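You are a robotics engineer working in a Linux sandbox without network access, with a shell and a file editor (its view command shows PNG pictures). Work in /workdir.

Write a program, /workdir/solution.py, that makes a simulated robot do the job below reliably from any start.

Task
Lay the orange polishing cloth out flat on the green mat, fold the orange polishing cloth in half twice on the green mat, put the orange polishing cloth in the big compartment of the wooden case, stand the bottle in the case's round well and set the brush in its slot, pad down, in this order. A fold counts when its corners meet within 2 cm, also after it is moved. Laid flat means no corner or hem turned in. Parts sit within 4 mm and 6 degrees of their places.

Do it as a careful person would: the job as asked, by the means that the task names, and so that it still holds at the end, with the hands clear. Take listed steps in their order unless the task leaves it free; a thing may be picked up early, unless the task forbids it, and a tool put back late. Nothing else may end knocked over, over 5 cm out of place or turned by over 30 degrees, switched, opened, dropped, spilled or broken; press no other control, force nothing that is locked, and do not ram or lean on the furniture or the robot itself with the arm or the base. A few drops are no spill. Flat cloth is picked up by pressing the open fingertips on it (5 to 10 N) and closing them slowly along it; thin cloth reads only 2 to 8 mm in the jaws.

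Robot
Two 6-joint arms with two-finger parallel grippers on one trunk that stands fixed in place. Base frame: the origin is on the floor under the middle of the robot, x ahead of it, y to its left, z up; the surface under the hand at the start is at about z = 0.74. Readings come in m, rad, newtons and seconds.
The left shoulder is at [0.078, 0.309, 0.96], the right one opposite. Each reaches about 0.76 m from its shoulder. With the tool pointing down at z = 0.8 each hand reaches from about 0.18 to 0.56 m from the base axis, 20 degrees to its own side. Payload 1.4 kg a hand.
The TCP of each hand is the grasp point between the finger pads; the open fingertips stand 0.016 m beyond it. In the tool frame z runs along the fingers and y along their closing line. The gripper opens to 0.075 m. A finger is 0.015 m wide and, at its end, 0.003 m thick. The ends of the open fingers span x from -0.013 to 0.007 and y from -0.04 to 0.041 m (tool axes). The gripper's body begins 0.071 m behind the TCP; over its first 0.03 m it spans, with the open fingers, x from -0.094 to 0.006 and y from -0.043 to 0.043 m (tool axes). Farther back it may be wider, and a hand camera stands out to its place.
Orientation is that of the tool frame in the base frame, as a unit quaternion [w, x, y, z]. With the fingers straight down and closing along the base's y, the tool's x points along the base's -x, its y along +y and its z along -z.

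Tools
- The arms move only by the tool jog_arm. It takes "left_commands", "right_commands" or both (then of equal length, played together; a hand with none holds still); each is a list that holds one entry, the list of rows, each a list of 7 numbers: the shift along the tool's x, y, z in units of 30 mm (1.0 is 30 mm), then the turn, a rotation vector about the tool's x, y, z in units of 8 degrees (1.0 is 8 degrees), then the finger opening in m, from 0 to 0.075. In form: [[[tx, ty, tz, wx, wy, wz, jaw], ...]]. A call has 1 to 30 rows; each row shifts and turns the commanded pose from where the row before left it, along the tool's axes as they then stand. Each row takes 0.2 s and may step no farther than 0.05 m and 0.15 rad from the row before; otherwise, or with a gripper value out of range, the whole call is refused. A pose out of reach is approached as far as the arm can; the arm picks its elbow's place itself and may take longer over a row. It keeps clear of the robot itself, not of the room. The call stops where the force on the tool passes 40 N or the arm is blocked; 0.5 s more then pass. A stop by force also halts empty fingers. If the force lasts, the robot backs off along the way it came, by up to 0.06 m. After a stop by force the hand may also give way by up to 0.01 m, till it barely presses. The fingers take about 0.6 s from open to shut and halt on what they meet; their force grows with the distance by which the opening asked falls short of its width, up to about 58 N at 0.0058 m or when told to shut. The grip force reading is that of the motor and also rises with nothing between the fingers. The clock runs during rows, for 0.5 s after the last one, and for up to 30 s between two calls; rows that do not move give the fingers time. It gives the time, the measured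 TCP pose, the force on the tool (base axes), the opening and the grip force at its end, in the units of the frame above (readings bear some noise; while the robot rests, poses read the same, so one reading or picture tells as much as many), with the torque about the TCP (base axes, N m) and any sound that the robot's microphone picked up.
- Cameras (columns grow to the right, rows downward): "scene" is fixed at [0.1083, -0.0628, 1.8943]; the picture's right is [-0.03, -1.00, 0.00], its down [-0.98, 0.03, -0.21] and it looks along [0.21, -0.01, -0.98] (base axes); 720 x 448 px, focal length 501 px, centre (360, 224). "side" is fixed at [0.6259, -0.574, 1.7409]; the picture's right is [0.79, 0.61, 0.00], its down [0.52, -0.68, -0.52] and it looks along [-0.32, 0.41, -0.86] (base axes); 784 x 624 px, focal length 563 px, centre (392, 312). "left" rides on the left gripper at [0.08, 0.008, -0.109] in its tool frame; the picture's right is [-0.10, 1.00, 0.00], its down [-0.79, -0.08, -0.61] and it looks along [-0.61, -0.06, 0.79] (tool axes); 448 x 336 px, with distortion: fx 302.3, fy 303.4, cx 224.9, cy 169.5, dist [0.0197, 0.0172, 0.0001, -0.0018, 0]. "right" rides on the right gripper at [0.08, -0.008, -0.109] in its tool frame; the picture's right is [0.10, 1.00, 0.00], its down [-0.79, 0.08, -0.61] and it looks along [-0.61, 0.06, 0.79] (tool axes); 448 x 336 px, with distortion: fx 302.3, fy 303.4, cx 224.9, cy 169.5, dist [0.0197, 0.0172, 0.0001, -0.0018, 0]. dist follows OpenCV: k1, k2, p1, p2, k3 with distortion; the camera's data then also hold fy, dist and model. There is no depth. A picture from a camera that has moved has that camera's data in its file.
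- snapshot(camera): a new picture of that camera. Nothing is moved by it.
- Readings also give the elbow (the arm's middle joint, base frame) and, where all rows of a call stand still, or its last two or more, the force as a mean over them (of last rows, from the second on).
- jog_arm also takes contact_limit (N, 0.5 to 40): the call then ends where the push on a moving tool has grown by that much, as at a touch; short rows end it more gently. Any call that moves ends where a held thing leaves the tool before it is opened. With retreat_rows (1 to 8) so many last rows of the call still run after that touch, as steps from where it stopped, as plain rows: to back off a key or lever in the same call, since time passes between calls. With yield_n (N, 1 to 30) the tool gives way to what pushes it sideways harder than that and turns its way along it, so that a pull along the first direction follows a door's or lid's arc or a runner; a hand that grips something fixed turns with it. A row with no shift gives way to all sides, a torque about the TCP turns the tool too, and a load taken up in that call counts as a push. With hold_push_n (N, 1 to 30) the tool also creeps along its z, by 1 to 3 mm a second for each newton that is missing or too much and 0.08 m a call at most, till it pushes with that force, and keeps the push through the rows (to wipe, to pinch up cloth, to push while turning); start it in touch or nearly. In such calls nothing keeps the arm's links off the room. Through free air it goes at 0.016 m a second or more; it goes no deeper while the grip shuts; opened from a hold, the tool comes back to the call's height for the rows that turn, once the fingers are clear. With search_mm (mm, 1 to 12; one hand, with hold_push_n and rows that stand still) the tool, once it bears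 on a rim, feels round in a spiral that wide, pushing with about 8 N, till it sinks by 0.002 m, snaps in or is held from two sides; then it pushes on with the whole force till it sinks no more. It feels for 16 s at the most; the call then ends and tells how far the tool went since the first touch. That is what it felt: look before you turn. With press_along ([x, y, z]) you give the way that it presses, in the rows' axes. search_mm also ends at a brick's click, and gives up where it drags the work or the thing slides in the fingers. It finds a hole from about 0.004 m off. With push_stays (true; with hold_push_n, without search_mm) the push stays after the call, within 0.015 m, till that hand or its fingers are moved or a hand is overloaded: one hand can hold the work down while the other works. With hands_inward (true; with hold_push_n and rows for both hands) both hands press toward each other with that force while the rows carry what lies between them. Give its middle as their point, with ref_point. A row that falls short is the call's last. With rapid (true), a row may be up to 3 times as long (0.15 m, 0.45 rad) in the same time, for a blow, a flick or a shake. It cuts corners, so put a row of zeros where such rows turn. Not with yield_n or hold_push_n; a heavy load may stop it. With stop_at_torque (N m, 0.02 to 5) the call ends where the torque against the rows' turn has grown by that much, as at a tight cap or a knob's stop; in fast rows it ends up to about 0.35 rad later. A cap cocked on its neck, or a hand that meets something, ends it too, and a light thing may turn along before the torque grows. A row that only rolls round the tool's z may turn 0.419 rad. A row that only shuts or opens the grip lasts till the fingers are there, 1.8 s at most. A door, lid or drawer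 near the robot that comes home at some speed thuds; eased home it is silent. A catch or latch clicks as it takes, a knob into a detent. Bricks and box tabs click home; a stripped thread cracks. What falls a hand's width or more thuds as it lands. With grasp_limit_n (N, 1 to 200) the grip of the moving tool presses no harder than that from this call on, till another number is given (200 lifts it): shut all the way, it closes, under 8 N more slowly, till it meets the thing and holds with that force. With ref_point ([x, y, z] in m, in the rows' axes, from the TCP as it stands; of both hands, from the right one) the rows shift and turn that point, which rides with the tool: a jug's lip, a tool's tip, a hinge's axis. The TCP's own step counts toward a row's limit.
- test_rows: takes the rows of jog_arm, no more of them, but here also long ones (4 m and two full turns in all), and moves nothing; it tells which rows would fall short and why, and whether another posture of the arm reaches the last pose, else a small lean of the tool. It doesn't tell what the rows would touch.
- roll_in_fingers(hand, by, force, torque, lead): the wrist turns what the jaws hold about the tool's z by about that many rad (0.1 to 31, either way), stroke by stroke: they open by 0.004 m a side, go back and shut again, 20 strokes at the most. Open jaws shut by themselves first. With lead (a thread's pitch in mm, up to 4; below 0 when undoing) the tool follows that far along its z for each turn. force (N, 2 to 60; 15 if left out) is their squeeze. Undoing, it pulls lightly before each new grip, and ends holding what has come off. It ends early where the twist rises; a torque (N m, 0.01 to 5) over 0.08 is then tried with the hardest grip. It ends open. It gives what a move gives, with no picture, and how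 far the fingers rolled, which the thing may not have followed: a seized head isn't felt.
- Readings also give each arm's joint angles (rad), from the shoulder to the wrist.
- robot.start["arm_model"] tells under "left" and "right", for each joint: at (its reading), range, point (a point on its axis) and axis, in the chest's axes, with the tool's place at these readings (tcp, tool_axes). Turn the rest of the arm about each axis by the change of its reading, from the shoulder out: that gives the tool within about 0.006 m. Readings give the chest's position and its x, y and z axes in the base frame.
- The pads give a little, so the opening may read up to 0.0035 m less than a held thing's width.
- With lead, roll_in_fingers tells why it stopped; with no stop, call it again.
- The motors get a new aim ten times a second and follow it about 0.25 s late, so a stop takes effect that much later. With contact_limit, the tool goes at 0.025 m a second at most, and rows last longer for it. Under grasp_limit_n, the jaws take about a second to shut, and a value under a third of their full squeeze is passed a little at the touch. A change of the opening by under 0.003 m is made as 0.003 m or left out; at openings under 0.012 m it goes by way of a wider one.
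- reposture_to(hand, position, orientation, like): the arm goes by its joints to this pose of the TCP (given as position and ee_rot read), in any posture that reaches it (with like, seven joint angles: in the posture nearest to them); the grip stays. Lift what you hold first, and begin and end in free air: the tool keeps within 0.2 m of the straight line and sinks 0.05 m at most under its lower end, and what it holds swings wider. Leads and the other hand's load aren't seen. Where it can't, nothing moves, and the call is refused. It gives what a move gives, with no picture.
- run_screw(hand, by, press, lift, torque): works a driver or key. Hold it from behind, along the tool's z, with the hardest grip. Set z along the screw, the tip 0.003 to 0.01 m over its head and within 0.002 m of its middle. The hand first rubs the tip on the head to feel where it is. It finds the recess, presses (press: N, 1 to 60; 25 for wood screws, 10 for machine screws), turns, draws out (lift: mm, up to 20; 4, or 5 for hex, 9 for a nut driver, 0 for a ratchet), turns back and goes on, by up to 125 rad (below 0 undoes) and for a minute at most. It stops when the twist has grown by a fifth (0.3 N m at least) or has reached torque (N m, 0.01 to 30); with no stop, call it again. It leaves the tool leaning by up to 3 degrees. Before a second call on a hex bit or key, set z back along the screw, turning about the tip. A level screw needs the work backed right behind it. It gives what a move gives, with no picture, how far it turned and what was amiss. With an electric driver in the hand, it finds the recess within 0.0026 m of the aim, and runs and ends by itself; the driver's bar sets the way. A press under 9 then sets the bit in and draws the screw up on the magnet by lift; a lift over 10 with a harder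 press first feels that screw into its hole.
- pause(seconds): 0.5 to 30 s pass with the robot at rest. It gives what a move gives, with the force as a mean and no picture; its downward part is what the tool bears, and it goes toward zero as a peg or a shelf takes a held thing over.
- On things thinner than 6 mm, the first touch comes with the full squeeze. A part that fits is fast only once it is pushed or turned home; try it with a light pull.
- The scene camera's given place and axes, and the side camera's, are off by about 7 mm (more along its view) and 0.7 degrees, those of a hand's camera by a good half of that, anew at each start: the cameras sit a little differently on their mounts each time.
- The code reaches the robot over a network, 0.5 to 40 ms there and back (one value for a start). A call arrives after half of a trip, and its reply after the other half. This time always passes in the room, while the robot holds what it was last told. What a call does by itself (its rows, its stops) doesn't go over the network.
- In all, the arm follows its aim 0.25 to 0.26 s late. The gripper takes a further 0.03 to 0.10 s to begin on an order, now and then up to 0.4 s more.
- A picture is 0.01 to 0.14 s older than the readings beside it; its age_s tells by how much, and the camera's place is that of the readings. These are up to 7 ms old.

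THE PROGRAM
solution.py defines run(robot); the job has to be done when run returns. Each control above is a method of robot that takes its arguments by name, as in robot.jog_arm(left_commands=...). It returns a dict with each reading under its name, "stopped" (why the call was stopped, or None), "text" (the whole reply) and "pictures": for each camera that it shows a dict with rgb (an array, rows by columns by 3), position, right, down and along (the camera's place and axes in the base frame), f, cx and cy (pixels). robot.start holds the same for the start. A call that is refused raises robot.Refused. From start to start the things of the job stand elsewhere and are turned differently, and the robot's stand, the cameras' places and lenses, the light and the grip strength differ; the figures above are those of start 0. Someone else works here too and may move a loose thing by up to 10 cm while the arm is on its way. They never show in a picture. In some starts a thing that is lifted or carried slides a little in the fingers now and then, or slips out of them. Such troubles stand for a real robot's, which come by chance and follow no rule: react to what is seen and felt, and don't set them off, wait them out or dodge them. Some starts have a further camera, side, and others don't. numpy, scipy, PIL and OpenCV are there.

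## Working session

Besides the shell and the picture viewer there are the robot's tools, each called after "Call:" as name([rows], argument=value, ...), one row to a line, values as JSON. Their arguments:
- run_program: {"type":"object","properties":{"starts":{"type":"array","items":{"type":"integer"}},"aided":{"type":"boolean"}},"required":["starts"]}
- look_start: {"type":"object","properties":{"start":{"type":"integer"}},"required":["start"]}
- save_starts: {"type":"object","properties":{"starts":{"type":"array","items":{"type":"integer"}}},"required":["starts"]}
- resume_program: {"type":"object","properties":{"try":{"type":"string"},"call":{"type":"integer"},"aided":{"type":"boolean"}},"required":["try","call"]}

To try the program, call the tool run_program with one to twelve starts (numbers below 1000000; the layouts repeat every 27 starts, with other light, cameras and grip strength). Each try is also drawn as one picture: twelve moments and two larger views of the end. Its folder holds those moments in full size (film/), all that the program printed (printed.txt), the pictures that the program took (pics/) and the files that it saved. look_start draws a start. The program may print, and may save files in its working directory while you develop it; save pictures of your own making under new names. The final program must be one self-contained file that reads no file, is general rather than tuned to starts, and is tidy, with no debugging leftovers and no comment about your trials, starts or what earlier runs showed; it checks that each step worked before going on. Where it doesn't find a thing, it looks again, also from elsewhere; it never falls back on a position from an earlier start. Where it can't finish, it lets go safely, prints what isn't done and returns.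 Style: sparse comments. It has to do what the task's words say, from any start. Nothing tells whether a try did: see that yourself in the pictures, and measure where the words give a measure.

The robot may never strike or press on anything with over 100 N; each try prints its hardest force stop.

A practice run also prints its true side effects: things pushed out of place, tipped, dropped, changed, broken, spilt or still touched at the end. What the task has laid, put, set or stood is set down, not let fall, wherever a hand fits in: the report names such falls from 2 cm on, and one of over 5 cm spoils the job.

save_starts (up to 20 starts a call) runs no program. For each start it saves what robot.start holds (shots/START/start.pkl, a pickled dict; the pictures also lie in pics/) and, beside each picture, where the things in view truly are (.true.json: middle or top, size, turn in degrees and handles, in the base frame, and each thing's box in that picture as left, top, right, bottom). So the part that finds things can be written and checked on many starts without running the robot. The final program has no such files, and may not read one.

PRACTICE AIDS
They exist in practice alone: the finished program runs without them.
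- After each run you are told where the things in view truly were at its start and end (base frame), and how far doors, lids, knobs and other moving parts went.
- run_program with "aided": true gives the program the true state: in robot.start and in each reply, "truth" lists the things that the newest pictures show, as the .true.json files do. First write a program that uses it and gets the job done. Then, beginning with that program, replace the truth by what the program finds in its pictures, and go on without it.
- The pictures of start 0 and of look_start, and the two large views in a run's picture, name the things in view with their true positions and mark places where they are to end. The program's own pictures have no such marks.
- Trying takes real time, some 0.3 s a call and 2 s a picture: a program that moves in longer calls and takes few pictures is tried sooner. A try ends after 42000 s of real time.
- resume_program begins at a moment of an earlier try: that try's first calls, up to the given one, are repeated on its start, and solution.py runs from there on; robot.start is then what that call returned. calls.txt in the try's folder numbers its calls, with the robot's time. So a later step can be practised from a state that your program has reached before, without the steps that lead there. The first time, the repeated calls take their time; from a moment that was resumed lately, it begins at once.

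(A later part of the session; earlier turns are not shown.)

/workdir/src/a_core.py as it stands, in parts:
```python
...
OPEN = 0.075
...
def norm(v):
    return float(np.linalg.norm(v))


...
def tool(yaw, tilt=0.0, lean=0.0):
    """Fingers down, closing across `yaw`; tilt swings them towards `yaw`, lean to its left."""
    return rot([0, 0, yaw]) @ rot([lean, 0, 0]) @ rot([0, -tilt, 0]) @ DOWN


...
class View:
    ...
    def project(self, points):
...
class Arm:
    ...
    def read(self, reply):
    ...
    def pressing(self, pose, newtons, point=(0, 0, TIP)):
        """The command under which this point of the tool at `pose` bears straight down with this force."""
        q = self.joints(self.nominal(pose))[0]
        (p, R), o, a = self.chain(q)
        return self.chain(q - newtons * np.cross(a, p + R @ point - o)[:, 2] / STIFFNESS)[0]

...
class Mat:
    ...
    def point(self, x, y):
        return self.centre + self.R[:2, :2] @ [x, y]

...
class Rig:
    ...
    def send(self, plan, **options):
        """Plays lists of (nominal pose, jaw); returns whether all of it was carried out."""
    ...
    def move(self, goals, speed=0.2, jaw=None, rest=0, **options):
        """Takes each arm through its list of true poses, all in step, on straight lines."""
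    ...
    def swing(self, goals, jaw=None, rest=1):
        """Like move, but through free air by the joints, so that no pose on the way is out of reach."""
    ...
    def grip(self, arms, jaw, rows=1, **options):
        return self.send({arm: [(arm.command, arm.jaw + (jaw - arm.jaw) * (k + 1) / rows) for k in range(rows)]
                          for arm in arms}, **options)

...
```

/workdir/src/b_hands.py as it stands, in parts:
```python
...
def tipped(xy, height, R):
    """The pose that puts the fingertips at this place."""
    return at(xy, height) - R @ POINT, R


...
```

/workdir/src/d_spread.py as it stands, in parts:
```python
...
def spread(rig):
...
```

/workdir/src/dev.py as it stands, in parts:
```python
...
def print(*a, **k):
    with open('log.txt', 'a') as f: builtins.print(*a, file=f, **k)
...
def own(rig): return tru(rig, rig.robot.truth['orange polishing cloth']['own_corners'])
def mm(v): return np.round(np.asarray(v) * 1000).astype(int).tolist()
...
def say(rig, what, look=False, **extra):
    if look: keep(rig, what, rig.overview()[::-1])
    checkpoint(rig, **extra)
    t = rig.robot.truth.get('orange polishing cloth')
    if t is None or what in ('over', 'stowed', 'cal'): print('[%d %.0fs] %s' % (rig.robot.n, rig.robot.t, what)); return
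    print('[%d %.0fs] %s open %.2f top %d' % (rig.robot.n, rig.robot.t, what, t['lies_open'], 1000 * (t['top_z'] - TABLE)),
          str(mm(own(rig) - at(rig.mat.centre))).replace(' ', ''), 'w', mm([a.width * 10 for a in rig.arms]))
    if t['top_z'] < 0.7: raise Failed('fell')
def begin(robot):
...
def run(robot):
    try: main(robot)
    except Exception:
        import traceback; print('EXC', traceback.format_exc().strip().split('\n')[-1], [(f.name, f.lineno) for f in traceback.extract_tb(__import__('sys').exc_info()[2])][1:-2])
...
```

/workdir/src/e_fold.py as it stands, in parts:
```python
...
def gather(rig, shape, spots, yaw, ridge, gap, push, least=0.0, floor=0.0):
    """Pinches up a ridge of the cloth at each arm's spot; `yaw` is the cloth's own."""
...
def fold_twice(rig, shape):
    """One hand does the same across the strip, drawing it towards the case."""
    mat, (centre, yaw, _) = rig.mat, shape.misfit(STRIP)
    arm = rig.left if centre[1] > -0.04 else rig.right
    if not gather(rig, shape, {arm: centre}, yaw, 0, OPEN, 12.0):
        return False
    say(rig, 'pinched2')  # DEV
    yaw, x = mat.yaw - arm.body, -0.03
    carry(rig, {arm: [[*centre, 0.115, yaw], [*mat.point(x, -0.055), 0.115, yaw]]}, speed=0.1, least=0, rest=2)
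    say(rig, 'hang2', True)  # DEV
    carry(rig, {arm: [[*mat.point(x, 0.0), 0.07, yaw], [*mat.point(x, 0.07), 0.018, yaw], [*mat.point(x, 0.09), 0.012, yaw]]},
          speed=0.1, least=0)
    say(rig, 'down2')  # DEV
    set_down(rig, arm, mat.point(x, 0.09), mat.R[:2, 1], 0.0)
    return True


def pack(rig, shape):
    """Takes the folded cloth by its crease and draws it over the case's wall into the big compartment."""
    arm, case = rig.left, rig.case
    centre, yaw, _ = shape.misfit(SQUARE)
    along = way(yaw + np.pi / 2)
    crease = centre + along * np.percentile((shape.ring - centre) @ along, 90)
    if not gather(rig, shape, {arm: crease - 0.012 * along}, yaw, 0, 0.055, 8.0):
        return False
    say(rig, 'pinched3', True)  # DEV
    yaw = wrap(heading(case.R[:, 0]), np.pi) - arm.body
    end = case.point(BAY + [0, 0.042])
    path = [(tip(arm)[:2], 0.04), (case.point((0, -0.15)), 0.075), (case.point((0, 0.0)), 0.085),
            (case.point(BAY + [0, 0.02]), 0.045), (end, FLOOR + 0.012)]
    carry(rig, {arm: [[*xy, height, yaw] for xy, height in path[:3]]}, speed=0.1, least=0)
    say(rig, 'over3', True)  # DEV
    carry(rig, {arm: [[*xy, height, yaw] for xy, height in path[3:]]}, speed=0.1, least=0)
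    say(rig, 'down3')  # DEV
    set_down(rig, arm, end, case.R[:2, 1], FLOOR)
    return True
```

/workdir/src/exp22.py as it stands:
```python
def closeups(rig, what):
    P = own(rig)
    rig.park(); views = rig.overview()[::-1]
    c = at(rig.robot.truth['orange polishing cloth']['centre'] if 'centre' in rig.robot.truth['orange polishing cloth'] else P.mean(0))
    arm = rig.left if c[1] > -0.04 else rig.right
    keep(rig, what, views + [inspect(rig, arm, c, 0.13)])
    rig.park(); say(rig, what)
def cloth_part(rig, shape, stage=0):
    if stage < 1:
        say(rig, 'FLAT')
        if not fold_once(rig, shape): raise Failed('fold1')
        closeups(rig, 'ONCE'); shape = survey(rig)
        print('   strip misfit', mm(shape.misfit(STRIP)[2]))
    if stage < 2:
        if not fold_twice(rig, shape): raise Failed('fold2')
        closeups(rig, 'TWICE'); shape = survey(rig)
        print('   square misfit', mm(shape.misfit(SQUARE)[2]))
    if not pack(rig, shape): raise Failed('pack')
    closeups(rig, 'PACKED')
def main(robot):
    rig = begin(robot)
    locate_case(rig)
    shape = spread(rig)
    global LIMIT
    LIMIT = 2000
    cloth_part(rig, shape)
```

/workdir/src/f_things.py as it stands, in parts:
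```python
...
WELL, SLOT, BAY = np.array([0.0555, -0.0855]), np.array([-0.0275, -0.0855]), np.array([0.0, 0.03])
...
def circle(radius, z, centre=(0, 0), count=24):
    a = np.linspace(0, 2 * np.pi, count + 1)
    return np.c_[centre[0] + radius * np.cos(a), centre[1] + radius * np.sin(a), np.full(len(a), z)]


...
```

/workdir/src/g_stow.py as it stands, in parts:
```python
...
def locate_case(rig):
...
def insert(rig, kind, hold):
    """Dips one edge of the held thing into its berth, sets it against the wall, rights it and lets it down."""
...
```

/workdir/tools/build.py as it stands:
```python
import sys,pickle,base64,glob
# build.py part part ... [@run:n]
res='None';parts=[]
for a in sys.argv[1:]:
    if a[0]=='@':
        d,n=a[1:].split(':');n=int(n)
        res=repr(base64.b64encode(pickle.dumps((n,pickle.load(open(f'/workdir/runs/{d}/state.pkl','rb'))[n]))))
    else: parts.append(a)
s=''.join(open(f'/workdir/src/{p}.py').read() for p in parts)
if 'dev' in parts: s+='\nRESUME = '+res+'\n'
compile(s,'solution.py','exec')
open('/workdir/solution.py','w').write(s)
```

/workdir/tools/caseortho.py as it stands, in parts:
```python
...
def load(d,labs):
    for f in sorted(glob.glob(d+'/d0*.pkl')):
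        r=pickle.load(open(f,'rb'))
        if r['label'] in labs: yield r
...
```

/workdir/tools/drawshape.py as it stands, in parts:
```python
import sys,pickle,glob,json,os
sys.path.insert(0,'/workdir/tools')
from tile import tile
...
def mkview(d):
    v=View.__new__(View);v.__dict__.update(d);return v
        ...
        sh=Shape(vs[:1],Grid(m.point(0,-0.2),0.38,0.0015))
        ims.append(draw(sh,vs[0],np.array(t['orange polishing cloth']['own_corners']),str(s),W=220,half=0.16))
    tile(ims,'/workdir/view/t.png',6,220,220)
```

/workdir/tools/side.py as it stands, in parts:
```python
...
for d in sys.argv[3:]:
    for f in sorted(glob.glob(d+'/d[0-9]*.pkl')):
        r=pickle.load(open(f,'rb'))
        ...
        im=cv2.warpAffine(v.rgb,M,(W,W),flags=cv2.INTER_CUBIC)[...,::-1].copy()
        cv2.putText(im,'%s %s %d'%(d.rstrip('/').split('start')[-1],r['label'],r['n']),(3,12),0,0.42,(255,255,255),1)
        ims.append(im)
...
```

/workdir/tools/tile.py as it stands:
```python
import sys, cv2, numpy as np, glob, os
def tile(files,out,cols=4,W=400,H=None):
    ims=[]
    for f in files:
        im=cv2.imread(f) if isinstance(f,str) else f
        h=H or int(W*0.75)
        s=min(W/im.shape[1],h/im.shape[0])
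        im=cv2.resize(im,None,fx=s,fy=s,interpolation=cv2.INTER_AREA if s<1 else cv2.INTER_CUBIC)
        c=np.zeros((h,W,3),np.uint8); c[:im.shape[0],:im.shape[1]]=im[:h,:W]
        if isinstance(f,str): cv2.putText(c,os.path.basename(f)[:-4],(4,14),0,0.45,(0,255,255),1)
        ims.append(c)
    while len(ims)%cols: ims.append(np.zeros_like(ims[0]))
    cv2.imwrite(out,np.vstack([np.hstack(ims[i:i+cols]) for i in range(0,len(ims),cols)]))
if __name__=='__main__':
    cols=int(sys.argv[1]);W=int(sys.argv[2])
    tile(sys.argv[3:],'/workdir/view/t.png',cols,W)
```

View /workdir/view/t.png

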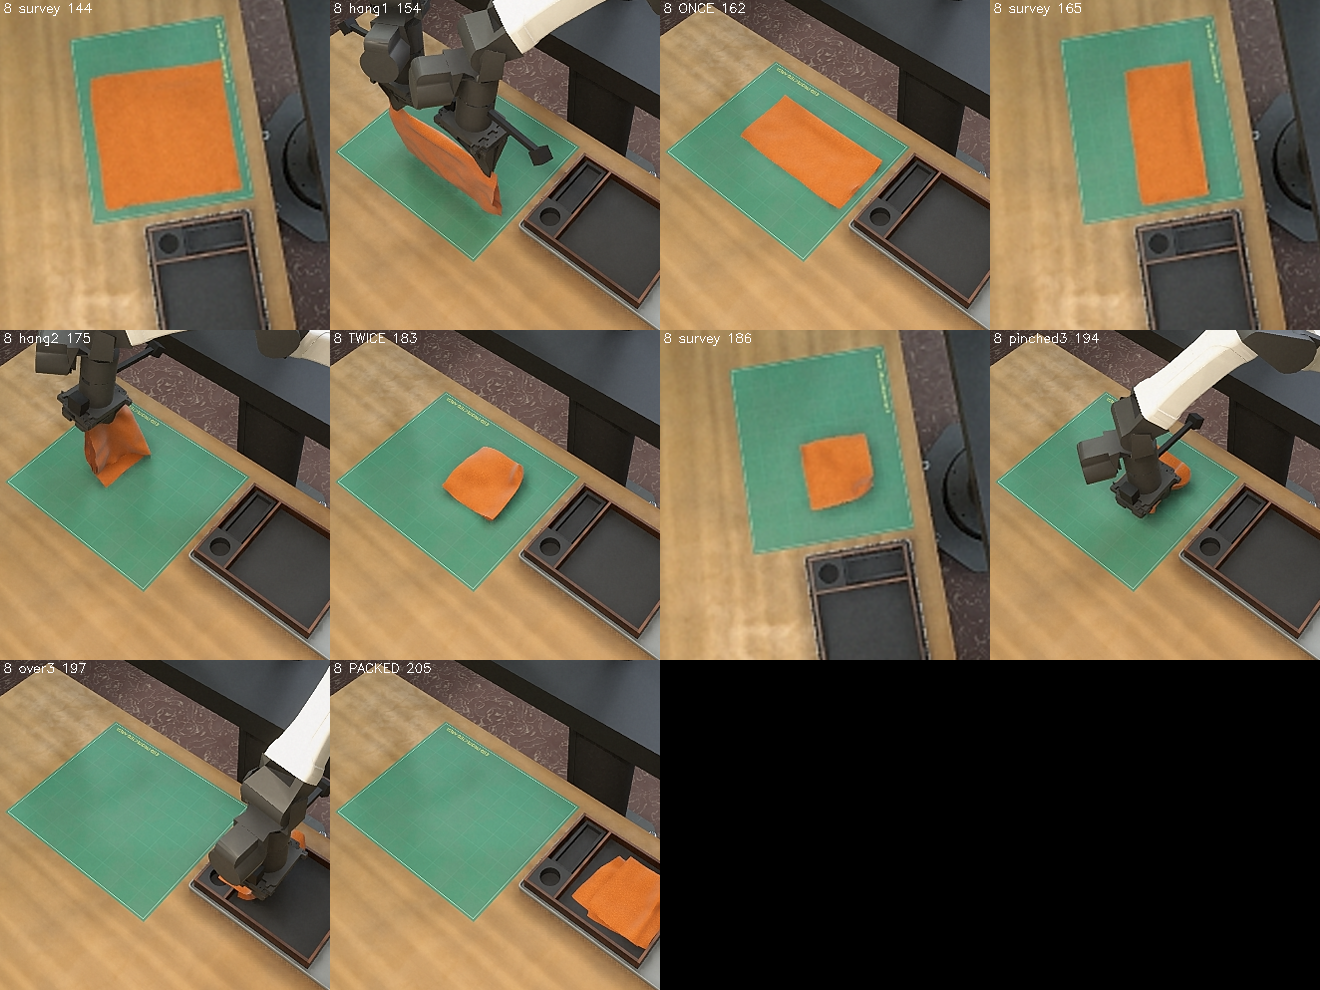

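```bash
cd /workdir && cat > tools/cl.py <<'E'
import sys,glob,pickle,os,numpy as np,cv2
sys.path.insert(0,'/workdir/tools')
from drawshape import mkview, Mat, at
# cl.py labels W run.. : for each kept set, all views cropped round the cloth (one row each)
labs,W=sys.argv[1].split(','),int(sys.argv[2]);ims=[];H=float(os.environ.get('H',0.12));cols=int(os.environ.get('C',4))
VS=[int(x) for x in os.environ.get('V','0,2').split(',')]
for d in sys.argv[3:]:
    for f in sorted(glob.glob(d+'/d[0-9]*.pkl')):
        r=pickle.load(open(f,'rb'))
        if r['label'].split()[0] not in labs: continue
        t=r['truth']['orange polishing cloth'];c=np.array(t.get('centre',t.get('middle')))
        for i in VS:
            v=mkview(r['views'][min(i,len(r['views'])-1)])
            u=v.project(c[None])[0];h=H*v.K[0,0]/np.linalg.norm(c-v.pos)
            M=np.array([[W/2/h,0,W/2-u[0]*W/2/h],[0,W/2/h,W/2-u[1]*W/2/h]])
            im=cv2.warpAffine(v.rgb,M,(W,W),flags=cv2.INTER_CUBIC)[...,::-1].copy()
            if os.environ.get('D'):
                for p in v.project(r['own']): cv2.circle(im,tuple(int(x) for x in M@[*p,1]),2,(255,0,0),-1)
            cv2.putText(im,'%s %s %d'%(d.rstrip('/').split('/')[-1].replace('_start',':'),r['label'],r['n']),(3,12),0,0.42,(255,255,255),1)
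            ims.append(im)
if os.environ.get('S'): a,b=os.environ['S'].split(':');ims=ims[int(a):int(b)]
cols=min(cols,len(ims))
while len(ims)%cols: ims.append(np.zeros_like(ims[0]))
cv2.imwrite('/workdir/view/t.png',np.vstack([np.hstack(ims[i:i+cols]) for i in range(0,len(ims),cols)]))
E
D=1 H=0.14 C=4 python3 tools/cl.py ONCE,hang2,TWICE,PACKED 330 runs/036_start8
```

```text
(no output)
```

View /workdir/view/t.png

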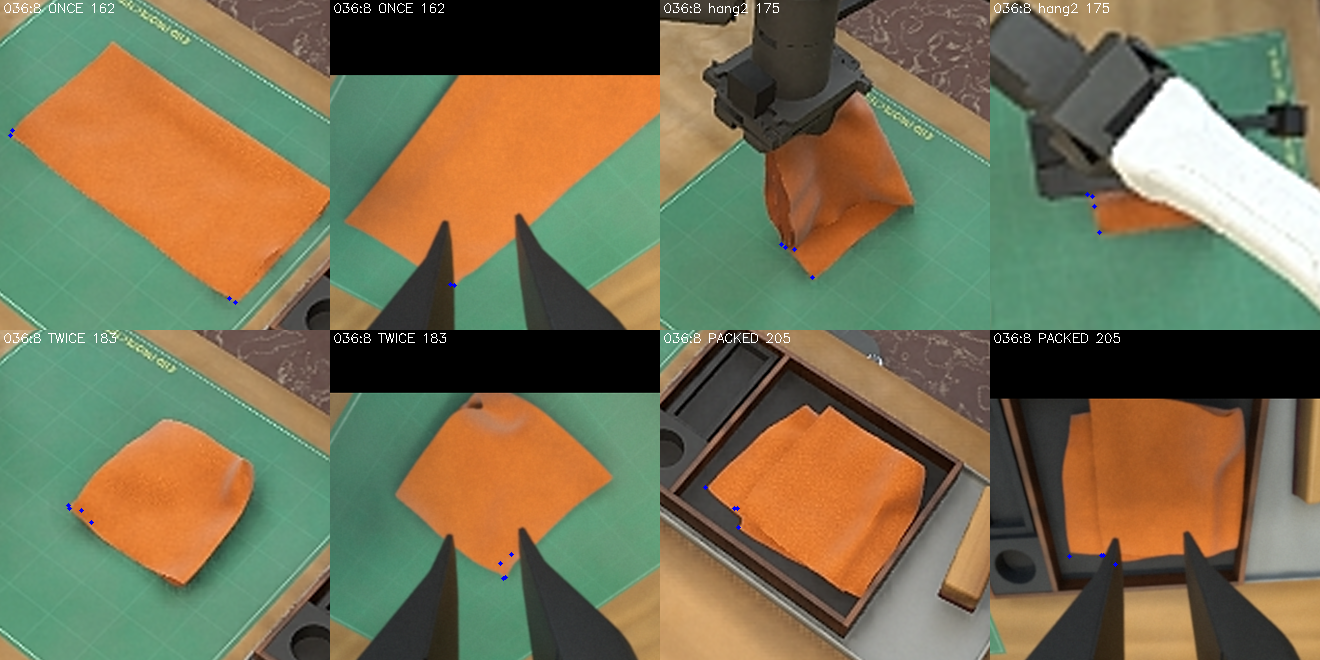

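```bash
cd /workdir && cat > src/exp23.py <<'E'
def main(robot):
    rig = begin(robot)
    global LIMIT
    LIMIT = 3000
    arm = rig.left
    for gap, push, rows in ((0.075, 6, 16), (0.075, 20, 16), (0.075, 3, 16), (0.05, 12, 16), (0.075, 12, 24), (0.05, 4, 16), (0.05, 20, 4)):
        P0 = own(rig)
        c = P0.mean(0)[:2] - [0.058, 0]
        R = tool(0, 0)
        places = {arm: (c, R)}
        rig.swing({arm: tipped(c, 0.06, R)}, jaw=gap)
        rig.move({arm: [tipped(c, h, R) for h in (0.03, 0.008)]}, speed=0.12, jaw=gap)
        rig.send({arm: [(arm.pressing(tipped(c, 0, R), f), gap) for f in np.linspace(0, push, 4)]})
        out = []
        for k in (0.67, 0.33, 0):
            rig.grip([arm], gap * k, max(1, rows // 3))
            out.append(mm((own(rig) - P0)[:, 1]))
        print(gap, push, rows, out, 'w', mm(arm.width * 10), 'F', arm.force, 'y0', mm(P0[:, 1] - c[1]))
        rig.grip([arm], gap, 10)
        rig.move({arm: [tipped(c, h, R) for h in (0.01, 0.05)]}, speed=0.12)
        say(rig, 'after')
E
python3 tools/build.py a_core b_hands c_see d_spread e_fold f_things g_stow dev exp23 @036_start8:163
```

```text
(no output)
```

Call:
resume_program(try="runs/036_start8", call=163, aided=true)

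```text
start 8: the program ran to its end; ended at 406 s after 59 calls; force stops 0; side effects: none; picture: runs/037_start8/film.png
truly, at the start (base frame, m): orange polishing cloth middle [0.462, -0.385, 0.754], its own corners [[0.44, -0.281, 0.741], [0.469, -0.356, 0.741], [0.56, -0.476, 0.741], [0.374, -0.395, 0.741]], 35% lying open; green mat top [0.425, -0.055, 0.74], turned -90.0 degrees; big compartment of the wooden case top [0.385, 0.298, 0.75], turned -90.0 degrees; cleaner bottle middle [0.453, 0.543, 0.789], turned -13.0 degrees; record brush middle [0.349, 0.432, 0.76], turned -81.0 degrees; cleaning job tray middle [0.385, 0.31, 0.747], turned -90.0 degrees; wooden case middle [0.385, 0.268, 0.758], turned -90.0 degrees
truly, at the end (base frame, m): orange polishing cloth middle [0.402, -0.043, 0.744], its own corners [[0.467, 0.059, 0.741], [0.459, 0.066, 0.742], [0.479, -0.125, 0.741], [0.46, -0.165, 0.742]], 47% lying open; green mat top [0.425, -0.055, 0.74], turned -90.0 degrees; big compartment of the wooden case top [0.385, 0.298, 0.75], turned -90.0 degrees; cleaner bottle middle [0.453, 0.543, 0.789], turned -13.0 degrees; record brush middle [0.349, 0.432, 0.76], turned -81.0 degrees; wooden case middle [0.385, 0.268, 0.758], turned -90.0 degrees; channel one fader middle [0.384, -0.697, 0.789], slid to 0.0 (shut 0.0, open 0.07); cleaning job tray middle [0.385, 0.31, 0.747], turned -90.0 degrees; channel two fader middle [0.381, -0.728, 0.789], slid to 0.008 (shut 0.0, open 0.07); channel three fader middle [0.366, -0.755, 0.789], slid to 0.004 (shut 0.0, open 0.07); channel four fader middle [0.351, -0.781, 0.789], slid to 0.0 (shut 0.0, open 0.07); channel five fader middle [0.347, -0.812, 0.789], slid to 0.008 (shut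 0.0, open 0.07)
truly, parts that move: channel one fader slides from 0 (shut) to 70 (open) mm: 0 at the start, 0 to 0 on the way, 0 at the end; channel two fader slides from 0 (shut) to 70 (open) mm: 8 at the start, 8 to 8 on the way, 8 at the end; channel three fader slides from 0 (shut) to 70 (open) mm: 4 at the start, 4 to 4 on the way, 4 at the end; channel four fader slides from 0 (shut) to 70 (open) mm: 0 at the start, 0 to 0 on the way, 0 at the end; channel five fader slides from 0 (shut) to 70 (open) mm: 8 at the start, 8 to 8 on the way, 8 at the end
```

```bash
cd /workdir; cat runs/037_start8/log.txt | cut -c1-190
```

```text
0.075 6 16 [[-16, -14, 14, 13], [-21, -28, 28, 23], [-11, -32, 37, 32]] w 22 F [-0.55 -0.01  5.31] y0 [130, 125, -128, -126]
[171 290s] after open 0.52 top 20 [[35,164,1],[40,140,2],[31,-88,2],[33,-91,1]] w [750, 304]
   ! stopped 177 stopped in row 2 (left hand): the held thing left the tool; the commanded pose is now the measured one
0.075 20 16 [[-13, -8, 12, 12], [-24, -15, 29, 29], [-27, -25, 34, 33]] w 25 F [ 0.01  0.18 20.05] y0 [133, 109, -119, -122]
[180 311s] after open 0.48 top 18 [[40,155,1],[40,138,3],[33,-79,2],[34,-83,1]] w [747, 304]
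   ! stopped 186 stopped in row 3 (left hand): the held thing left the tool; the commanded pose is now the measured one
0.075 3 16 [[-12, -9, 12, 12], [-19, -14, 26, 26], [-35, -24, 48, 29]] w 28 F [-0.02  0.2   3.94] y0 [122, 105, -112, -116]
[189 328s] after open 0.47 top 18 [[48,138,1],[44,131,3],[35,-67,1],[28,-86,2]] w [750, 304]
0.05 12 16 [[-6, -5, 8, 8], [-17, -14, 15, 14], [-24, -19, 25, 14]] w 25 F [ 1.28 -0.84 12.57] y0 [109, 102, -96, -115]
   ! 196 left hand out of reach, approached as far as the arm can: row 1 (row 1: the arm can't take that pose from this posture; short by 0.0 m and 0.087 rad)
[197 340s] after open 0.49 top 20 [[37,154,1],[30,153,3],[37,-61,1],[24,-88,2]] w [502, 304]
   ! stopped 202 stopped in row 1 (left hand): the held thing left the tool; the commanded pose is now the measured one
0.075 12 24 [[-13, -10, 9, 10], [-25, -22, 10, 11], [-31, -28, 16, 11]] w 25 F [-0.56 -0.08 15.03] y0 [114, 113, -100, -128]
[206 362s] after open 0.48 top 23 [[36,127,1],[28,131,2],[46,-82,1],[30,-113,3]] w [750, 304]
0.05 4 16 [[-9, -8, 8, 8], [-16, -15, 17, 13], [-23, -23, 20, 10]] w 22 F [0.09 0.09 7.67] y0 [111, 115, -98, -129]
[214 391s] after open 0.49 top 21 [[39,121,1],[32,126,2],[44,-88,1],[19,-126,2]] w [502, 304]
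0.05 20 4 [[-7, -7, 11, 11], [-14, -14, 21, 21], [-17, -16, 22, 21]] w 31 F [ 0.29 -0.52 20.92] y0 [113, 118, -96, -134]
[222 406s] after open 0.47 top 25 [[42,114,1],[34,121,2],[54,-70,1],[35,-110,2]] w [499, 304]
```

```bash
cd /workdir && python3 - <<'E'
p='src/e_fold.py'; s=open(p).read()
s=s.replace("if not gather(rig, shape, {arm: centre}, yaw, 0, OPEN, 12.0):","if not gather(rig, shape, {arm: centre}, yaw, 0, 0.052, 21.0):")
s=s.replace("[[*centre, 0.115, yaw], [*mat.point(x, -0.055), 0.115, yaw]]","[[*centre, 0.135, yaw], [*mat.point(x, -0.06), 0.135, yaw]]")
s=s.replace("[[*mat.point(x, 0.0), 0.07, yaw], [*mat.point(x, 0.07), 0.018, yaw]","[[*mat.point(x, 0.0), 0.075, yaw], [*mat.point(x, 0.07), 0.018, yaw]")
s=s.replace("{arm: crease - 0.012 * along}, yaw, 0, 0.055, 8.0)","{arm: crease - 0.028 * along}, yaw, 0, 0.04, 24.0)")
s=s.replace("end = case.point(BAY + [0, 0.042])","end = case.point(BAY + [0, 0.036])")
open(p,'w').write(s)
p='src/exp22.py'; s=open(p).read()
s=s.replace("""    rig = begin(robot)
    locate_case(rig)
    shape = spread(rig)
    global LIMIT
""","""    global LIMIT
    LIMIT = 800
    rig = begin(robot)
    locate_case(rig)
    shape = spread(rig)
""")
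open(p,'w').write(s)
E
cat src/exp22.py | tail -9; python3 tools/build.py a_core b_hands c_see d_spread e_fold f_things g_stow dev exp22
```

```text
    closeups(rig, 'PACKED')
def main(robot):
    global LIMIT
    LIMIT = 800
    rig = begin(robot)
    locate_case(rig)
    shape = spread(rig)
    LIMIT = 2000
    cloth_part(rig, shape)
```

Call:
run_program(starts=[0,1,2,5,9,11,12,14,17,21], aided=true)

```text
start 0: the program ran to its end; ended at 253 s after 158 calls; force stops 0; side effects: none; picture: runs/038_start0/film.png
truly, at the start (base frame, m): orange polishing cloth middle [0.447, -0.444, 0.756], its own corners [[0.411, -0.342, 0.741], [0.452, -0.416, 0.741], [0.53, -0.51, 0.741], [0.487, -0.414, 0.741]], 26% lying open; green mat top [0.475, -0.155, 0.74], turned -90.0 degrees; big compartment of the wooden case top [0.435, 0.198, 0.75], turned -90.0 degrees; cleaner bottle middle [0.5, 0.435, 0.789], turned -43.0 degrees; record brush middle [0.399, 0.332, 0.76], turned -81.0 degrees; cleaning job tray middle [0.435, 0.21, 0.747], turned -90.0 degrees; wooden case middle [0.435, 0.168, 0.758], turned -90.0 degrees
truly, at the end (base frame, m): orange polishing cloth middle [0.425, 0.185, 0.763], its own corners [[0.403, 0.085, 0.791], [0.354, 0.09, 0.775], [0.496, 0.144, 0.761], [0.457, 0.158, 0.75]], 32% lying open; green mat top [0.475, -0.155, 0.74], turned -90.0 degrees; big compartment of the wooden case top [0.435, 0.198, 0.75], turned -90.0 degrees; cleaner bottle middle [0.5, 0.435, 0.789], turned -43.0 degrees; record brush middle [0.399, 0.332, 0.76], turned -81.0 degrees; cleaning job tray middle [0.435, 0.21, 0.747], turned -90.0 degrees; wooden case middle [0.435, 0.168, 0.758], turned -90.0 degrees
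truly, parts that move: channel one fader slides from 0 (shut) to 70 (open) mm: 0 at the start, 0 to 0 on the way, 0 at the end; channel two fader slides from 0 (shut) to 70 (open) mm: 8 at the start, 8 to 8 on the way, 8 at the end; channel three fader slides from 0 (shut) to 70 (open) mm: 4 at the start, 4 to 4 on the way, 4 at the end; channel four fader slides from 0 (shut) to 70 (open) mm: 0 at the start, 0 to 0 on the way, 0 at the end; channel five fader slides from 0 (shut) to 70 (open) mm: 8 at the start, 8 to 8 on the way, 8 at the end; instrument amplifier gain knob turns from -135 (shut) to 135 (open) degrees: 40 at the start, 40 to 40 on the way, 40 at the end

start 1: the program ran to its end; ended at 385 s after 233 calls; force stops 0; side effects: none; picture: runs/038_start1/film.png
truly, at the start (base frame, m): orange polishing cloth middle [0.497, -0.466, 0.757], its own corners [[0.425, -0.378, 0.741], [0.483, -0.442, 0.741], [0.597, -0.46, 0.741], [0.466, -0.53, 0.741]], 27% lying open; green mat top [0.525, -0.155, 0.74], turned -90.0 degrees; big compartment of the wooden case top [0.485, 0.198, 0.75], turned -90.0 degrees; cleaner bottle middle [0.554, 0.421, 0.789], turned 162.0 degrees; record brush middle [0.449, 0.332, 0.76], turned -81.0 degrees; cleaning job tray middle [0.485, 0.21, 0.747], turned -90.0 degrees; wooden case middle [0.485, 0.168, 0.758], turned -90.0 degrees
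truly, at the end (base frame, m): orange polishing cloth middle [0.49, -0.128, 0.749], its own corners [[0.531, -0.171, 0.741], [0.544, -0.158, 0.742], [0.554, -0.179, 0.762], [0.53, -0.183, 0.74]], 25% lying open; green mat top [0.525, -0.155, 0.74], turned -90.0 degrees; big compartment of the wooden case top [0.485, 0.198, 0.75], turned -90.0 degrees; cleaner bottle middle [0.554, 0.421, 0.789], turned 162.0 degrees; record brush middle [0.449, 0.332, 0.76], turned -81.0 degrees; wooden case middle [0.485, 0.168, 0.758], turned -90.0 degrees; cleaning job tray middle [0.485, 0.21, 0.747], turned -90.0 degrees
truly, parts that move: channel one fader slides from 0 (shut) to 70 (open) mm: 0 at the start, 0 to 0 on the way, 0 at the end; channel two fader slides from 0 (shut) to 70 (open) mm: 8 at the start, 8 to 8 on the way, 8 at the end; channel three fader slides from 0 (shut) to 70 (open) mm: 4 at the start, 4 to 4 on the way, 4 at the end; channel four fader slides from 0 (shut) to 70 (open) mm: 0 at the start, 0 to 0 on the way, 0 at the end; channel five fader slides from 0 (shut) to 70 (open) mm: 8 at the start, 8 to 8 on the way, 8 at the end

start 2: the program ran to its end; ended at 701 s after 392 calls; force stops 0; side effects: none; picture: runs/038_start2/film.png
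truly, at the start (base frame, m): orange polishing cloth middle [0.508, -0.236, 0.757], its own corners [[0.471, -0.146, 0.741], [0.516, -0.216, 0.741], [0.597, -0.288, 0.741], [0.5, -0.174, 0.776]], 23% lying open; green mat top [0.525, -0.005, 0.74], turned -90.0 degrees; big compartment of the wooden case top [0.485, 0.348, 0.75], turned -90.0 degrees; cleaner bottle middle [0.54, 0.547, 0.789], turned 124.0 degrees; record brush middle [0.449, 0.482, 0.76], turned -81.0 degrees; cleaning job tray middle [0.485, 0.36, 0.747], turned -90.0 degrees; wooden case middle [0.485, 0.318, 0.758], turned -90.0 degrees
truly, at the end (base frame, m): orange polishing cloth middle [0.49, 0.308, 0.764], its own corners [[0.535, 0.228, 0.783], [0.495, 0.299, 0.757], [0.558, 0.245, 0.769], [0.545, 0.23, 0.768]], 29% lying open; green mat top [0.525, -0.005, 0.74], turned -90.0 degrees; big compartment of the wooden case top [0.485, 0.348, 0.75], turned -90.0 degrees; cleaner bottle middle [0.54, 0.547, 0.789], turned 124.0 degrees; record brush middle [0.449, 0.482, 0.76], turned -81.0 degrees; cleaning job tray middle [0.485, 0.36, 0.747], turned -90.0 degrees; wooden case middle [0.485, 0.318, 0.758], turned -90.0 degrees; channel one fader middle [0.485, -0.647, 0.789], slid to 0.0 (shut 0.0, open 0.07); channel two fader middle [0.481, -0.678, 0.789], slid to 0.008 (shut 0.0, open 0.07); channel three fader middle [0.466, -0.704, 0.789], slid to 0.004 (shut 0.0, open 0.07); channel four fader middle [0.451, -0.731, 0.789], slid to 0.0 (shut 0.0, open 0.07); channel five fader middle [0.447, -0.762, 0.789], slid to 0.008 (shut 0.0, open 0.07); channel six fader middle [0.432, -0.788, 0.789], slid to 0.004 (shut 0.0, open 0.07)
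truly, parts that move: channel one fader slides from 0 (shut) to 70 (open) mm: 0 at the start, 0 to 0 on the way, 0 at the end; channel two fader slides from 0 (shut) to 70 (open) mm: 8 at the start, 8 to 8 on the way, 8 at the end; channel three fader slides from 0 (shut) to 70 (open) mm: 4 at the start, 4 to 4 on the way, 4 at the end; channel four fader slides from 0 (shut) to 70 (open) mm: 0 at the start, 0 to 0 on the way, 0 at the end; channel five fader slides from 0 (shut) to 70 (open) mm: 8 at the start, 8 to 8 on the way, 8 at the end; channel six fader slides from 0 (shut) to 70 (open) mm: 4 at the start, 4 to 4 on the way, 4 at the end

start 5: the program ran to its end; ended at 174 s after 115 calls; force stops 0; side effects: care cloth is still touched; picture: runs/038_start5/film.png
truly, at the start (base frame, m): orange polishing cloth middle [0.467, -0.252, 0.757], its own corners [[0.46, -0.149, 0.741], [0.478, -0.227, 0.741], [0.525, -0.346, 0.741], [0.504, -0.221, 0.75]], 23% lying open; green mat top [0.475, 0.045, 0.74], turned -90.0 degrees; big compartment of the wooden case top [0.435, 0.398, 0.75], turned -90.0 degrees; cleaner bottle middle [0.495, 0.646, 0.789], turned -20.0 degrees; record brush middle [0.399, 0.532, 0.76], turned -81.0 degrees; cleaning job tray middle [0.435, 0.41, 0.747], turned -90.0 degrees; wooden case middle [0.435, 0.368, 0.758], turned -90.0 degrees
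truly, at the end (base frame, m): orange polishing cloth middle [0.533, 0.025, 0.746], its own corners [[0.578, 0.176, 0.741], [0.483, 0.073, 0.757], [0.556, -0.152, 0.764], [0.429, 0.018, 0.741]], 53% lying open; green mat top [0.475, 0.045, 0.74], turned -90.0 degrees; big compartment of the wooden case top [0.435, 0.398, 0.75], turned -90.0 degrees; cleaner bottle middle [0.495, 0.646, 0.789], turned -20.0 degrees; record brush middle [0.399, 0.532, 0.76], turned -81.0 degrees; wooden case middle [0.435, 0.368, 0.758], turned -90.0 degrees; cleaning job tray middle [0.435, 0.41, 0.747], turned -90.0 degrees
truly, parts that move: channel one fader slides from 0 (shut) to 70 (open) mm: 0 at the start, 0 to 0 on the way, 0 at the end; channel two fader slides from 0 (shut) to 70 (open) mm: 8 at the start, 8 to 8 on the way, 8 at the end; channel three fader slides from 0 (shut) to 70 (open) mm: 4 at the start, 4 to 4 on the way, 4 at the end; channel four fader slides from 0 (shut) to 70 (open) mm: 0 at the start, 0 to 0 on the way, 0 at the end; channel five fader slides from 0 (shut) to 70 (open) mm: 8 at the start, 8 to 8 on the way, 8 at the end; channel six fader slides from 0 (shut) to 70 (open) mm: 4 at the start, 4 to 4 on the way, 4 at the end; effect fader slides from 0 (shut) to 70 (open) mm: 0 at the start, 0 to 0 on the way, 0 at the end; group fader slides from 0 (shut) to 70 (open) mm: 0 at the start, 0 to 0 on the way, 0 at the end

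start 9: the program ran to its end; ended at 457 s after 268 calls; force stops 0; side effects: none; picture: runs/038_start9/film.png
truly, at the start (base frame, m): orange polishing cloth middle [0.479, -0.374, 0.756], its own corners [[0.497, -0.263, 0.741], [0.505, -0.345, 0.741], [0.541, -0.465, 0.741], [0.406, -0.353, 0.741]], 30% lying open; green mat top [0.525, -0.105, 0.74], turned -90.0 degrees; big compartment of the wooden case top [0.485, 0.248, 0.75], turned -90.0 degrees; cleaner bottle middle [0.486, 0.496, 0.789], turned -94.0 degrees; record brush middle [0.449, 0.382, 0.76], turned -81.0 degrees; cleaning job tray middle [0.485, 0.26, 0.747], turned -90.0 degrees; wooden case middle [0.485, 0.218, 0.758], turned -90.0 degrees
truly, at the end (base frame, m): orange polishing cloth middle [0.503, 0.222, 0.761], its own corners [[0.556, 0.208, 0.753], [0.534, 0.165, 0.768], [0.549, 0.152, 0.789], [0.541, 0.154, 0.789]], 26% lying open; green mat top [0.525, -0.105, 0.74], turned -90.0 degrees; big compartment of the wooden case top [0.485, 0.248, 0.75], turned -90.0 degrees; cleaner bottle middle [0.486, 0.496, 0.789], turned -94.0 degrees; record brush middle [0.449, 0.382, 0.76], turned -81.0 degrees; cleaning job tray middle [0.485, 0.26, 0.747], turned -90.0 degrees; wooden case middle [0.485, 0.218, 0.758], turned -90.0 degrees; channel one fader middle [0.484, -0.748, 0.789], slid to 0.0 (shut 0.0, open 0.07); channel two fader middle [0.481, -0.778, 0.789], slid to 0.008 (shut 0.0, open 0.07)
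truly, parts that move: channel one fader slides from 0 (shut) to 70 (open) mm: 0 at the start, 0 to 0 on the way, 0 at the end; channel two fader slides from 0 (shut) to 70 (open) mm: 8 at the start, 8 to 8 on the way, 8 at the end; channel three fader slides from 0 (shut) to 70 (open) mm: 4 at the start, 4 to 4 on the way, 4 at the end

start 11: the program ran to its end; ended at 225 s after 138 calls; force stops 0; side effects: none; picture: runs/038_start11/film.png
truly, at the start (base frame, m): orange polishing cloth middle [0.415, -0.523, 0.706], its own corners [[0.407, -0.431, 0.752], [0.432, -0.469, 0.741], [0.438, -0.526, 0.598], [0.376, -0.551, 0.62]], 15% lying open; green mat top [0.475, -0.105, 0.74], turned -90.0 degrees; big compartment of the wooden case top [0.435, 0.248, 0.75], turned -90.0 degrees; cleaner bottle middle [0.444, 0.488, 0.789], turned -121.0 degrees; record brush middle [0.399, 0.382, 0.76], turned -81.0 degrees; cleaning job tray middle [0.435, 0.26, 0.747], turned -90.0 degrees; wooden case middle [0.435, 0.218, 0.758], turned -90.0 degrees
truly, at the end (base frame, m): orange polishing cloth middle [0.471, -0.073, 0.742], its own corners [[0.594, -0.201, 0.748], [0.598, 0.053, 0.741], [0.342, 0.055, 0.741], [0.343, -0.193, 0.741]], 98% lying open; green mat top [0.475, -0.105, 0.74], turned -90.0 degrees; big compartment of the wooden case top [0.435, 0.248, 0.75], turned -90.0 degrees; cleaner bottle middle [0.444, 0.488, 0.789], turned -121.0 degrees; record brush middle [0.399, 0.382, 0.76], turned -81.0 degrees; wooden case middle [0.435, 0.218, 0.758], turned -90.0 degrees; cleaning job tray middle [0.435, 0.26, 0.747], turned -90.0 degrees
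truly, parts that move: channel one fader slides from 0 (shut) to 70 (open) mm: 0 at the start, 0 to 0 on the way, 0 at the end; channel two fader slides from 0 (shut) to 70 (open) mm: 8 at the start, 8 to 8 on the way, 8 at the end; channel three fader slides from 0 (shut) to 70 (open) mm: 4 at the start, 4 to 4 on the way, 4 at the end; channel four fader slides from 0 (shut) to 70 (open) mm: 0 at the start, 0 to 0 on the way, 0 at the end; channel five fader slides from 0 (shut) to 70 (open) mm: 8 at the start, 8 to 8 on the way, 8 at the end; channel six fader slides from 0 (shut) to 70 (open) mm: 4 at the start, 4 to 4 on the way, 4 at the end

start 12: the program ran to its end; ended at 804 s after 434 calls; force stops 0; side effects: care cloth is still touched; picture: runs/038_start12/film.png
truly, at the start (base frame, m): orange polishing cloth middle [0.416, -0.271, 0.757], its own corners [[0.419, -0.165, 0.741], [0.415, -0.247, 0.741], [0.467, -0.361, 0.741], [0.456, -0.253, 0.741]], 25% lying open; green mat top [0.475, -0.005, 0.74], turned -90.0 degrees; big compartment of the wooden case top [0.435, 0.348, 0.75], turned -90.0 degrees; cleaner bottle middle [0.472, 0.583, 0.789], turned -25.0 degrees; record brush middle [0.399, 0.482, 0.76], turned -81.0 degrees; cleaning job tray middle [0.435, 0.36, 0.747], turned -90.0 degrees; wooden case middle [0.435, 0.318, 0.758], turned -90.0 degrees
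truly, at the end (base frame, m): orange polishing cloth middle [0.531, -0.012, 0.749], its own corners [[0.544, 0.162, 0.741], [0.482, -0.011, 0.761], [0.564, -0.144, 0.792], [0.507, -0.011, 0.74]], 36% lying open; green mat top [0.475, -0.005, 0.74], turned -90.0 degrees; big compartment of the wooden case top [0.435, 0.348, 0.75], turned -90.0 degrees; cleaner bottle middle [0.472, 0.583, 0.789], turned -25.0 degrees; record brush middle [0.399, 0.482, 0.76], turned -81.0 degrees; wooden case middle [0.435, 0.318, 0.758], turned -90.0 degrees; cleaning job tray middle [0.435, 0.36, 0.747], turned -90.0 degrees
truly, parts that move: channel one fader slides from 0 (shut) to 70 (open) mm: 0 at the start, 0 to 0 on the way, 0 at the end; channel two fader slides from 0 (shut) to 70 (open) mm: 8 at the start, 8 to 8 on the way, 8 at the end; channel three fader slides from 0 (shut) to 70 (open) mm: 4 at the start, 4 to 4 on the way, 4 at the end; channel four fader slides from 0 (shut) to 70 (open) mm: 0 at the start, 0 to 0 on the way, 0 at the end; channel five fader slides from 0 (shut) to 70 (open) mm: 8 at the start, 8 to 8 on the way, 8 at the end; channel six fader slides from 0 (shut) to 70 (open) mm: 4 at the start, 4 to 4 on the way, 4 at the end; effect fader slides from 0 (shut) to 70 (open) mm: 0 at the start, 0 to 0 on the way, 0 at the end

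start 14: the program ran to its end; ended at 348 s after 219 calls; force stops 0; side effects: none; picture: runs/038_start14/film.png
truly, at the start (base frame, m): orange polishing cloth middle [0.465, -0.309, 0.757], its own corners [[0.476, -0.193, 0.741], [0.47, -0.289, 0.741], [0.515, -0.383, 0.744], [0.474, -0.254, 0.773]], 24% lying open; green mat top [0.525, -0.055, 0.74], turned -90.0 degrees; big compartment of the wooden case top [0.485, 0.298, 0.75], turned -90.0 degrees; cleaner bottle middle [0.523, 0.543, 0.789], turned -73.0 degrees; record brush middle [0.449, 0.432, 0.76], turned -81.0 degrees; cleaning job tray middle [0.485, 0.31, 0.747], turned -90.0 degrees; wooden case middle [0.485, 0.268, 0.758], turned -90.0 degrees
truly, at the end (base frame, m): orange polishing cloth middle [0.498, 0.251, 0.769], its own corners [[0.592, 0.221, 0.781], [0.556, 0.278, 0.756], [0.529, 0.166, 0.777], [0.447, 0.133, 0.774]], 33% lying open; green mat top [0.525, -0.055, 0.74], turned -90.0 degrees; big compartment of the wooden case top [0.485, 0.298, 0.75], turned -90.0 degrees; cleaner bottle middle [0.523, 0.543, 0.789], turned -73.0 degrees; record brush middle [0.449, 0.432, 0.76], turned -81.0 degrees; cleaning job tray middle [0.485, 0.31, 0.747], turned -90.0 degrees; wooden case middle [0.485, 0.268, 0.758], turned -90.0 degrees; channel one fader middle [0.484, -0.698, 0.789], slid to 0.0 (shut 0.0, open 0.07); channel two fader middle [0.481, -0.728, 0.789], slid to 0.008 (shut 0.0, open 0.07); channel three fader middle [0.466, -0.755, 0.789], slid to 0.004 (shut 0.0, open 0.07); channel four fader middle [0.451, -0.781, 0.789], slid to 0.0 (shut 0.0, open 0.07)
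truly, parts that move: channel one fader slides from 0 (shut) to 70 (open) mm: 0 at the start, 0 to 0 on the way, 0 at the end; channel two fader slides from 0 (shut) to 70 (open) mm: 8 at the start, 8 to 8 on the way, 8 at the end; channel three fader slides from 0 (shut) to 70 (open) mm: 4 at the start, 4 to 4 on the way, 4 at the end; channel four fader slides from 0 (shut) to 70 (open) mm: 0 at the start, 0 to 0 on the way, 0 at the end; channel five fader slides from 0 (shut) to 70 (open) mm: 8 at the start, 8 to 8 on the way, 8 at the end; channel six fader slides from 0 (shut) to 70 (open) mm: 4 at the start, 4 to 4 on the way, 4 at the end; effect fader slides from 0 (shut) to 70 (open) mm: 0 at the start, 0 to 0 on the way, 0 at the end

start 17: the program ran to its end; ended at 294 s after 174 calls; force stops 0; side effects: none; picture: runs/038_start17/film.png
truly, at the start (base frame, m): orange polishing cloth middle [0.537, -0.404, 0.756], its own corners [[0.508, -0.298, 0.741], [0.546, -0.376, 0.741], [0.597, -0.468, 0.741], [0.564, -0.379, 0.741]], 28% lying open; green mat top [0.525, -0.055, 0.74], turned -90.0 degrees; big compartment of the wooden case top [0.485, 0.298, 0.75], turned -90.0 degrees; cleaner bottle middle [0.471, 0.549, 0.789], turned 42.0 degrees; record brush middle [0.449, 0.432, 0.76], turned -81.0 degrees; cleaning job tray middle [0.485, 0.31, 0.747], turned -90.0 degrees; wooden case middle [0.485, 0.268, 0.758], turned -90.0 degrees
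truly, at the end (base frame, m): orange polishing cloth middle [0.492, 0.275, 0.759], its own corners [[0.563, 0.228, 0.751], [0.545, 0.215, 0.766], [0.552, 0.215, 0.77], [0.548, 0.253, 0.755]], 26% lying open; green mat top [0.525, -0.055, 0.74], turned -90.0 degrees; big compartment of the wooden case top [0.485, 0.298, 0.75], turned -90.0 degrees; cleaner bottle middle [0.471, 0.549, 0.789], turned 42.0 degrees; record brush middle [0.449, 0.432, 0.76], turned -81.0 degrees; cleaning job tray middle [0.485, 0.31, 0.747], turned -90.0 degrees; wooden case middle [0.485, 0.268, 0.758], turned -90.0 degrees; channel one fader middle [0.484, -0.698, 0.789], slid to 0.0 (shut 0.0, open 0.07); channel two fader middle [0.481, -0.728, 0.789], slid to 0.008 (shut 0.0, open 0.07); channel three fader middle [0.466, -0.755, 0.789], slid to 0.004 (shut 0.0, open 0.07); channel four fader middle [0.451, -0.781, 0.789], slid to 0.0 (shut 0.0, open 0.07)
truly, parts that move: channel one fader slides from 0 (shut) to 70 (open) mm: 0 at the start, 0 to 0 on the way, 0 at the end; channel two fader slides from 0 (shut) to 70 (open) mm: 8 at the start, 8 to 8 on the way, 8 at the end; channel three fader slides from 0 (shut) to 70 (open) mm: 4 at the start, 4 to 4 on the way, 4 at the end; channel four fader slides from 0 (shut) to 70 (open) mm: 0 at the start, 0 to 0 on the way, 0 at the end

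start 21: the program ran to its end; ended at 479 s after 324 calls; force stops 0; side effects: care cloth is still touched; picture: runs/038_start21/film.png
truly, at the start (base frame, m): orange polishing cloth middle [0.498, -0.327, 0.757], its own corners [[0.483, -0.223, 0.741], [0.485, -0.309, 0.741], [0.556, -0.415, 0.741], [0.536, -0.292, 0.741]], 26% lying open; green mat top [0.575, -0.055, 0.74], turned -90.0 degrees; big compartment of the wooden case top [0.535, 0.298, 0.75], turned -90.0 degrees; cleaner bottle middle [0.585, 0.518, 0.789], turned -89.0 degrees; record brush middle [0.499, 0.432, 0.76], turned -81.0 degrees; cleaning job tray middle [0.535, 0.31, 0.747], turned -90.0 degrees; wooden case middle [0.535, 0.268, 0.758], turned -90.0 degrees
truly, at the end (base frame, m): orange polishing cloth middle [0.605, -0.188, 0.752], its own corners [[0.608, -0.31, 0.745], [0.599, -0.153, 0.741], [0.592, -0.038, 0.741], [0.612, -0.171, 0.751]], 26% lying open; green mat top [0.575, -0.055, 0.74], turned -90.0 degrees; big compartment of the wooden case top [0.535, 0.298, 0.75], turned -90.0 degrees; cleaner bottle middle [0.585, 0.518, 0.789], turned -89.0 degrees; record brush middle [0.499, 0.432, 0.76], turned -81.0 degrees; cleaning job tray middle [0.535, 0.31, 0.747], turned -90.0 degrees; wooden case middle [0.535, 0.268, 0.758], turned -90.0 degrees; channel one fader middle [0.534, -0.698, 0.789], slid to 0.0 (shut 0.0, open 0.07)
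truly, parts that move: channel one fader slides from 0 (shut) to 70 (open) mm: 0 at the start, 0 to 0 on the way, 0 at the end; channel two fader slides from 0 (shut) to 70 (open) mm: 8 at the start, 8 to 8 on the way, 8 at the end
```

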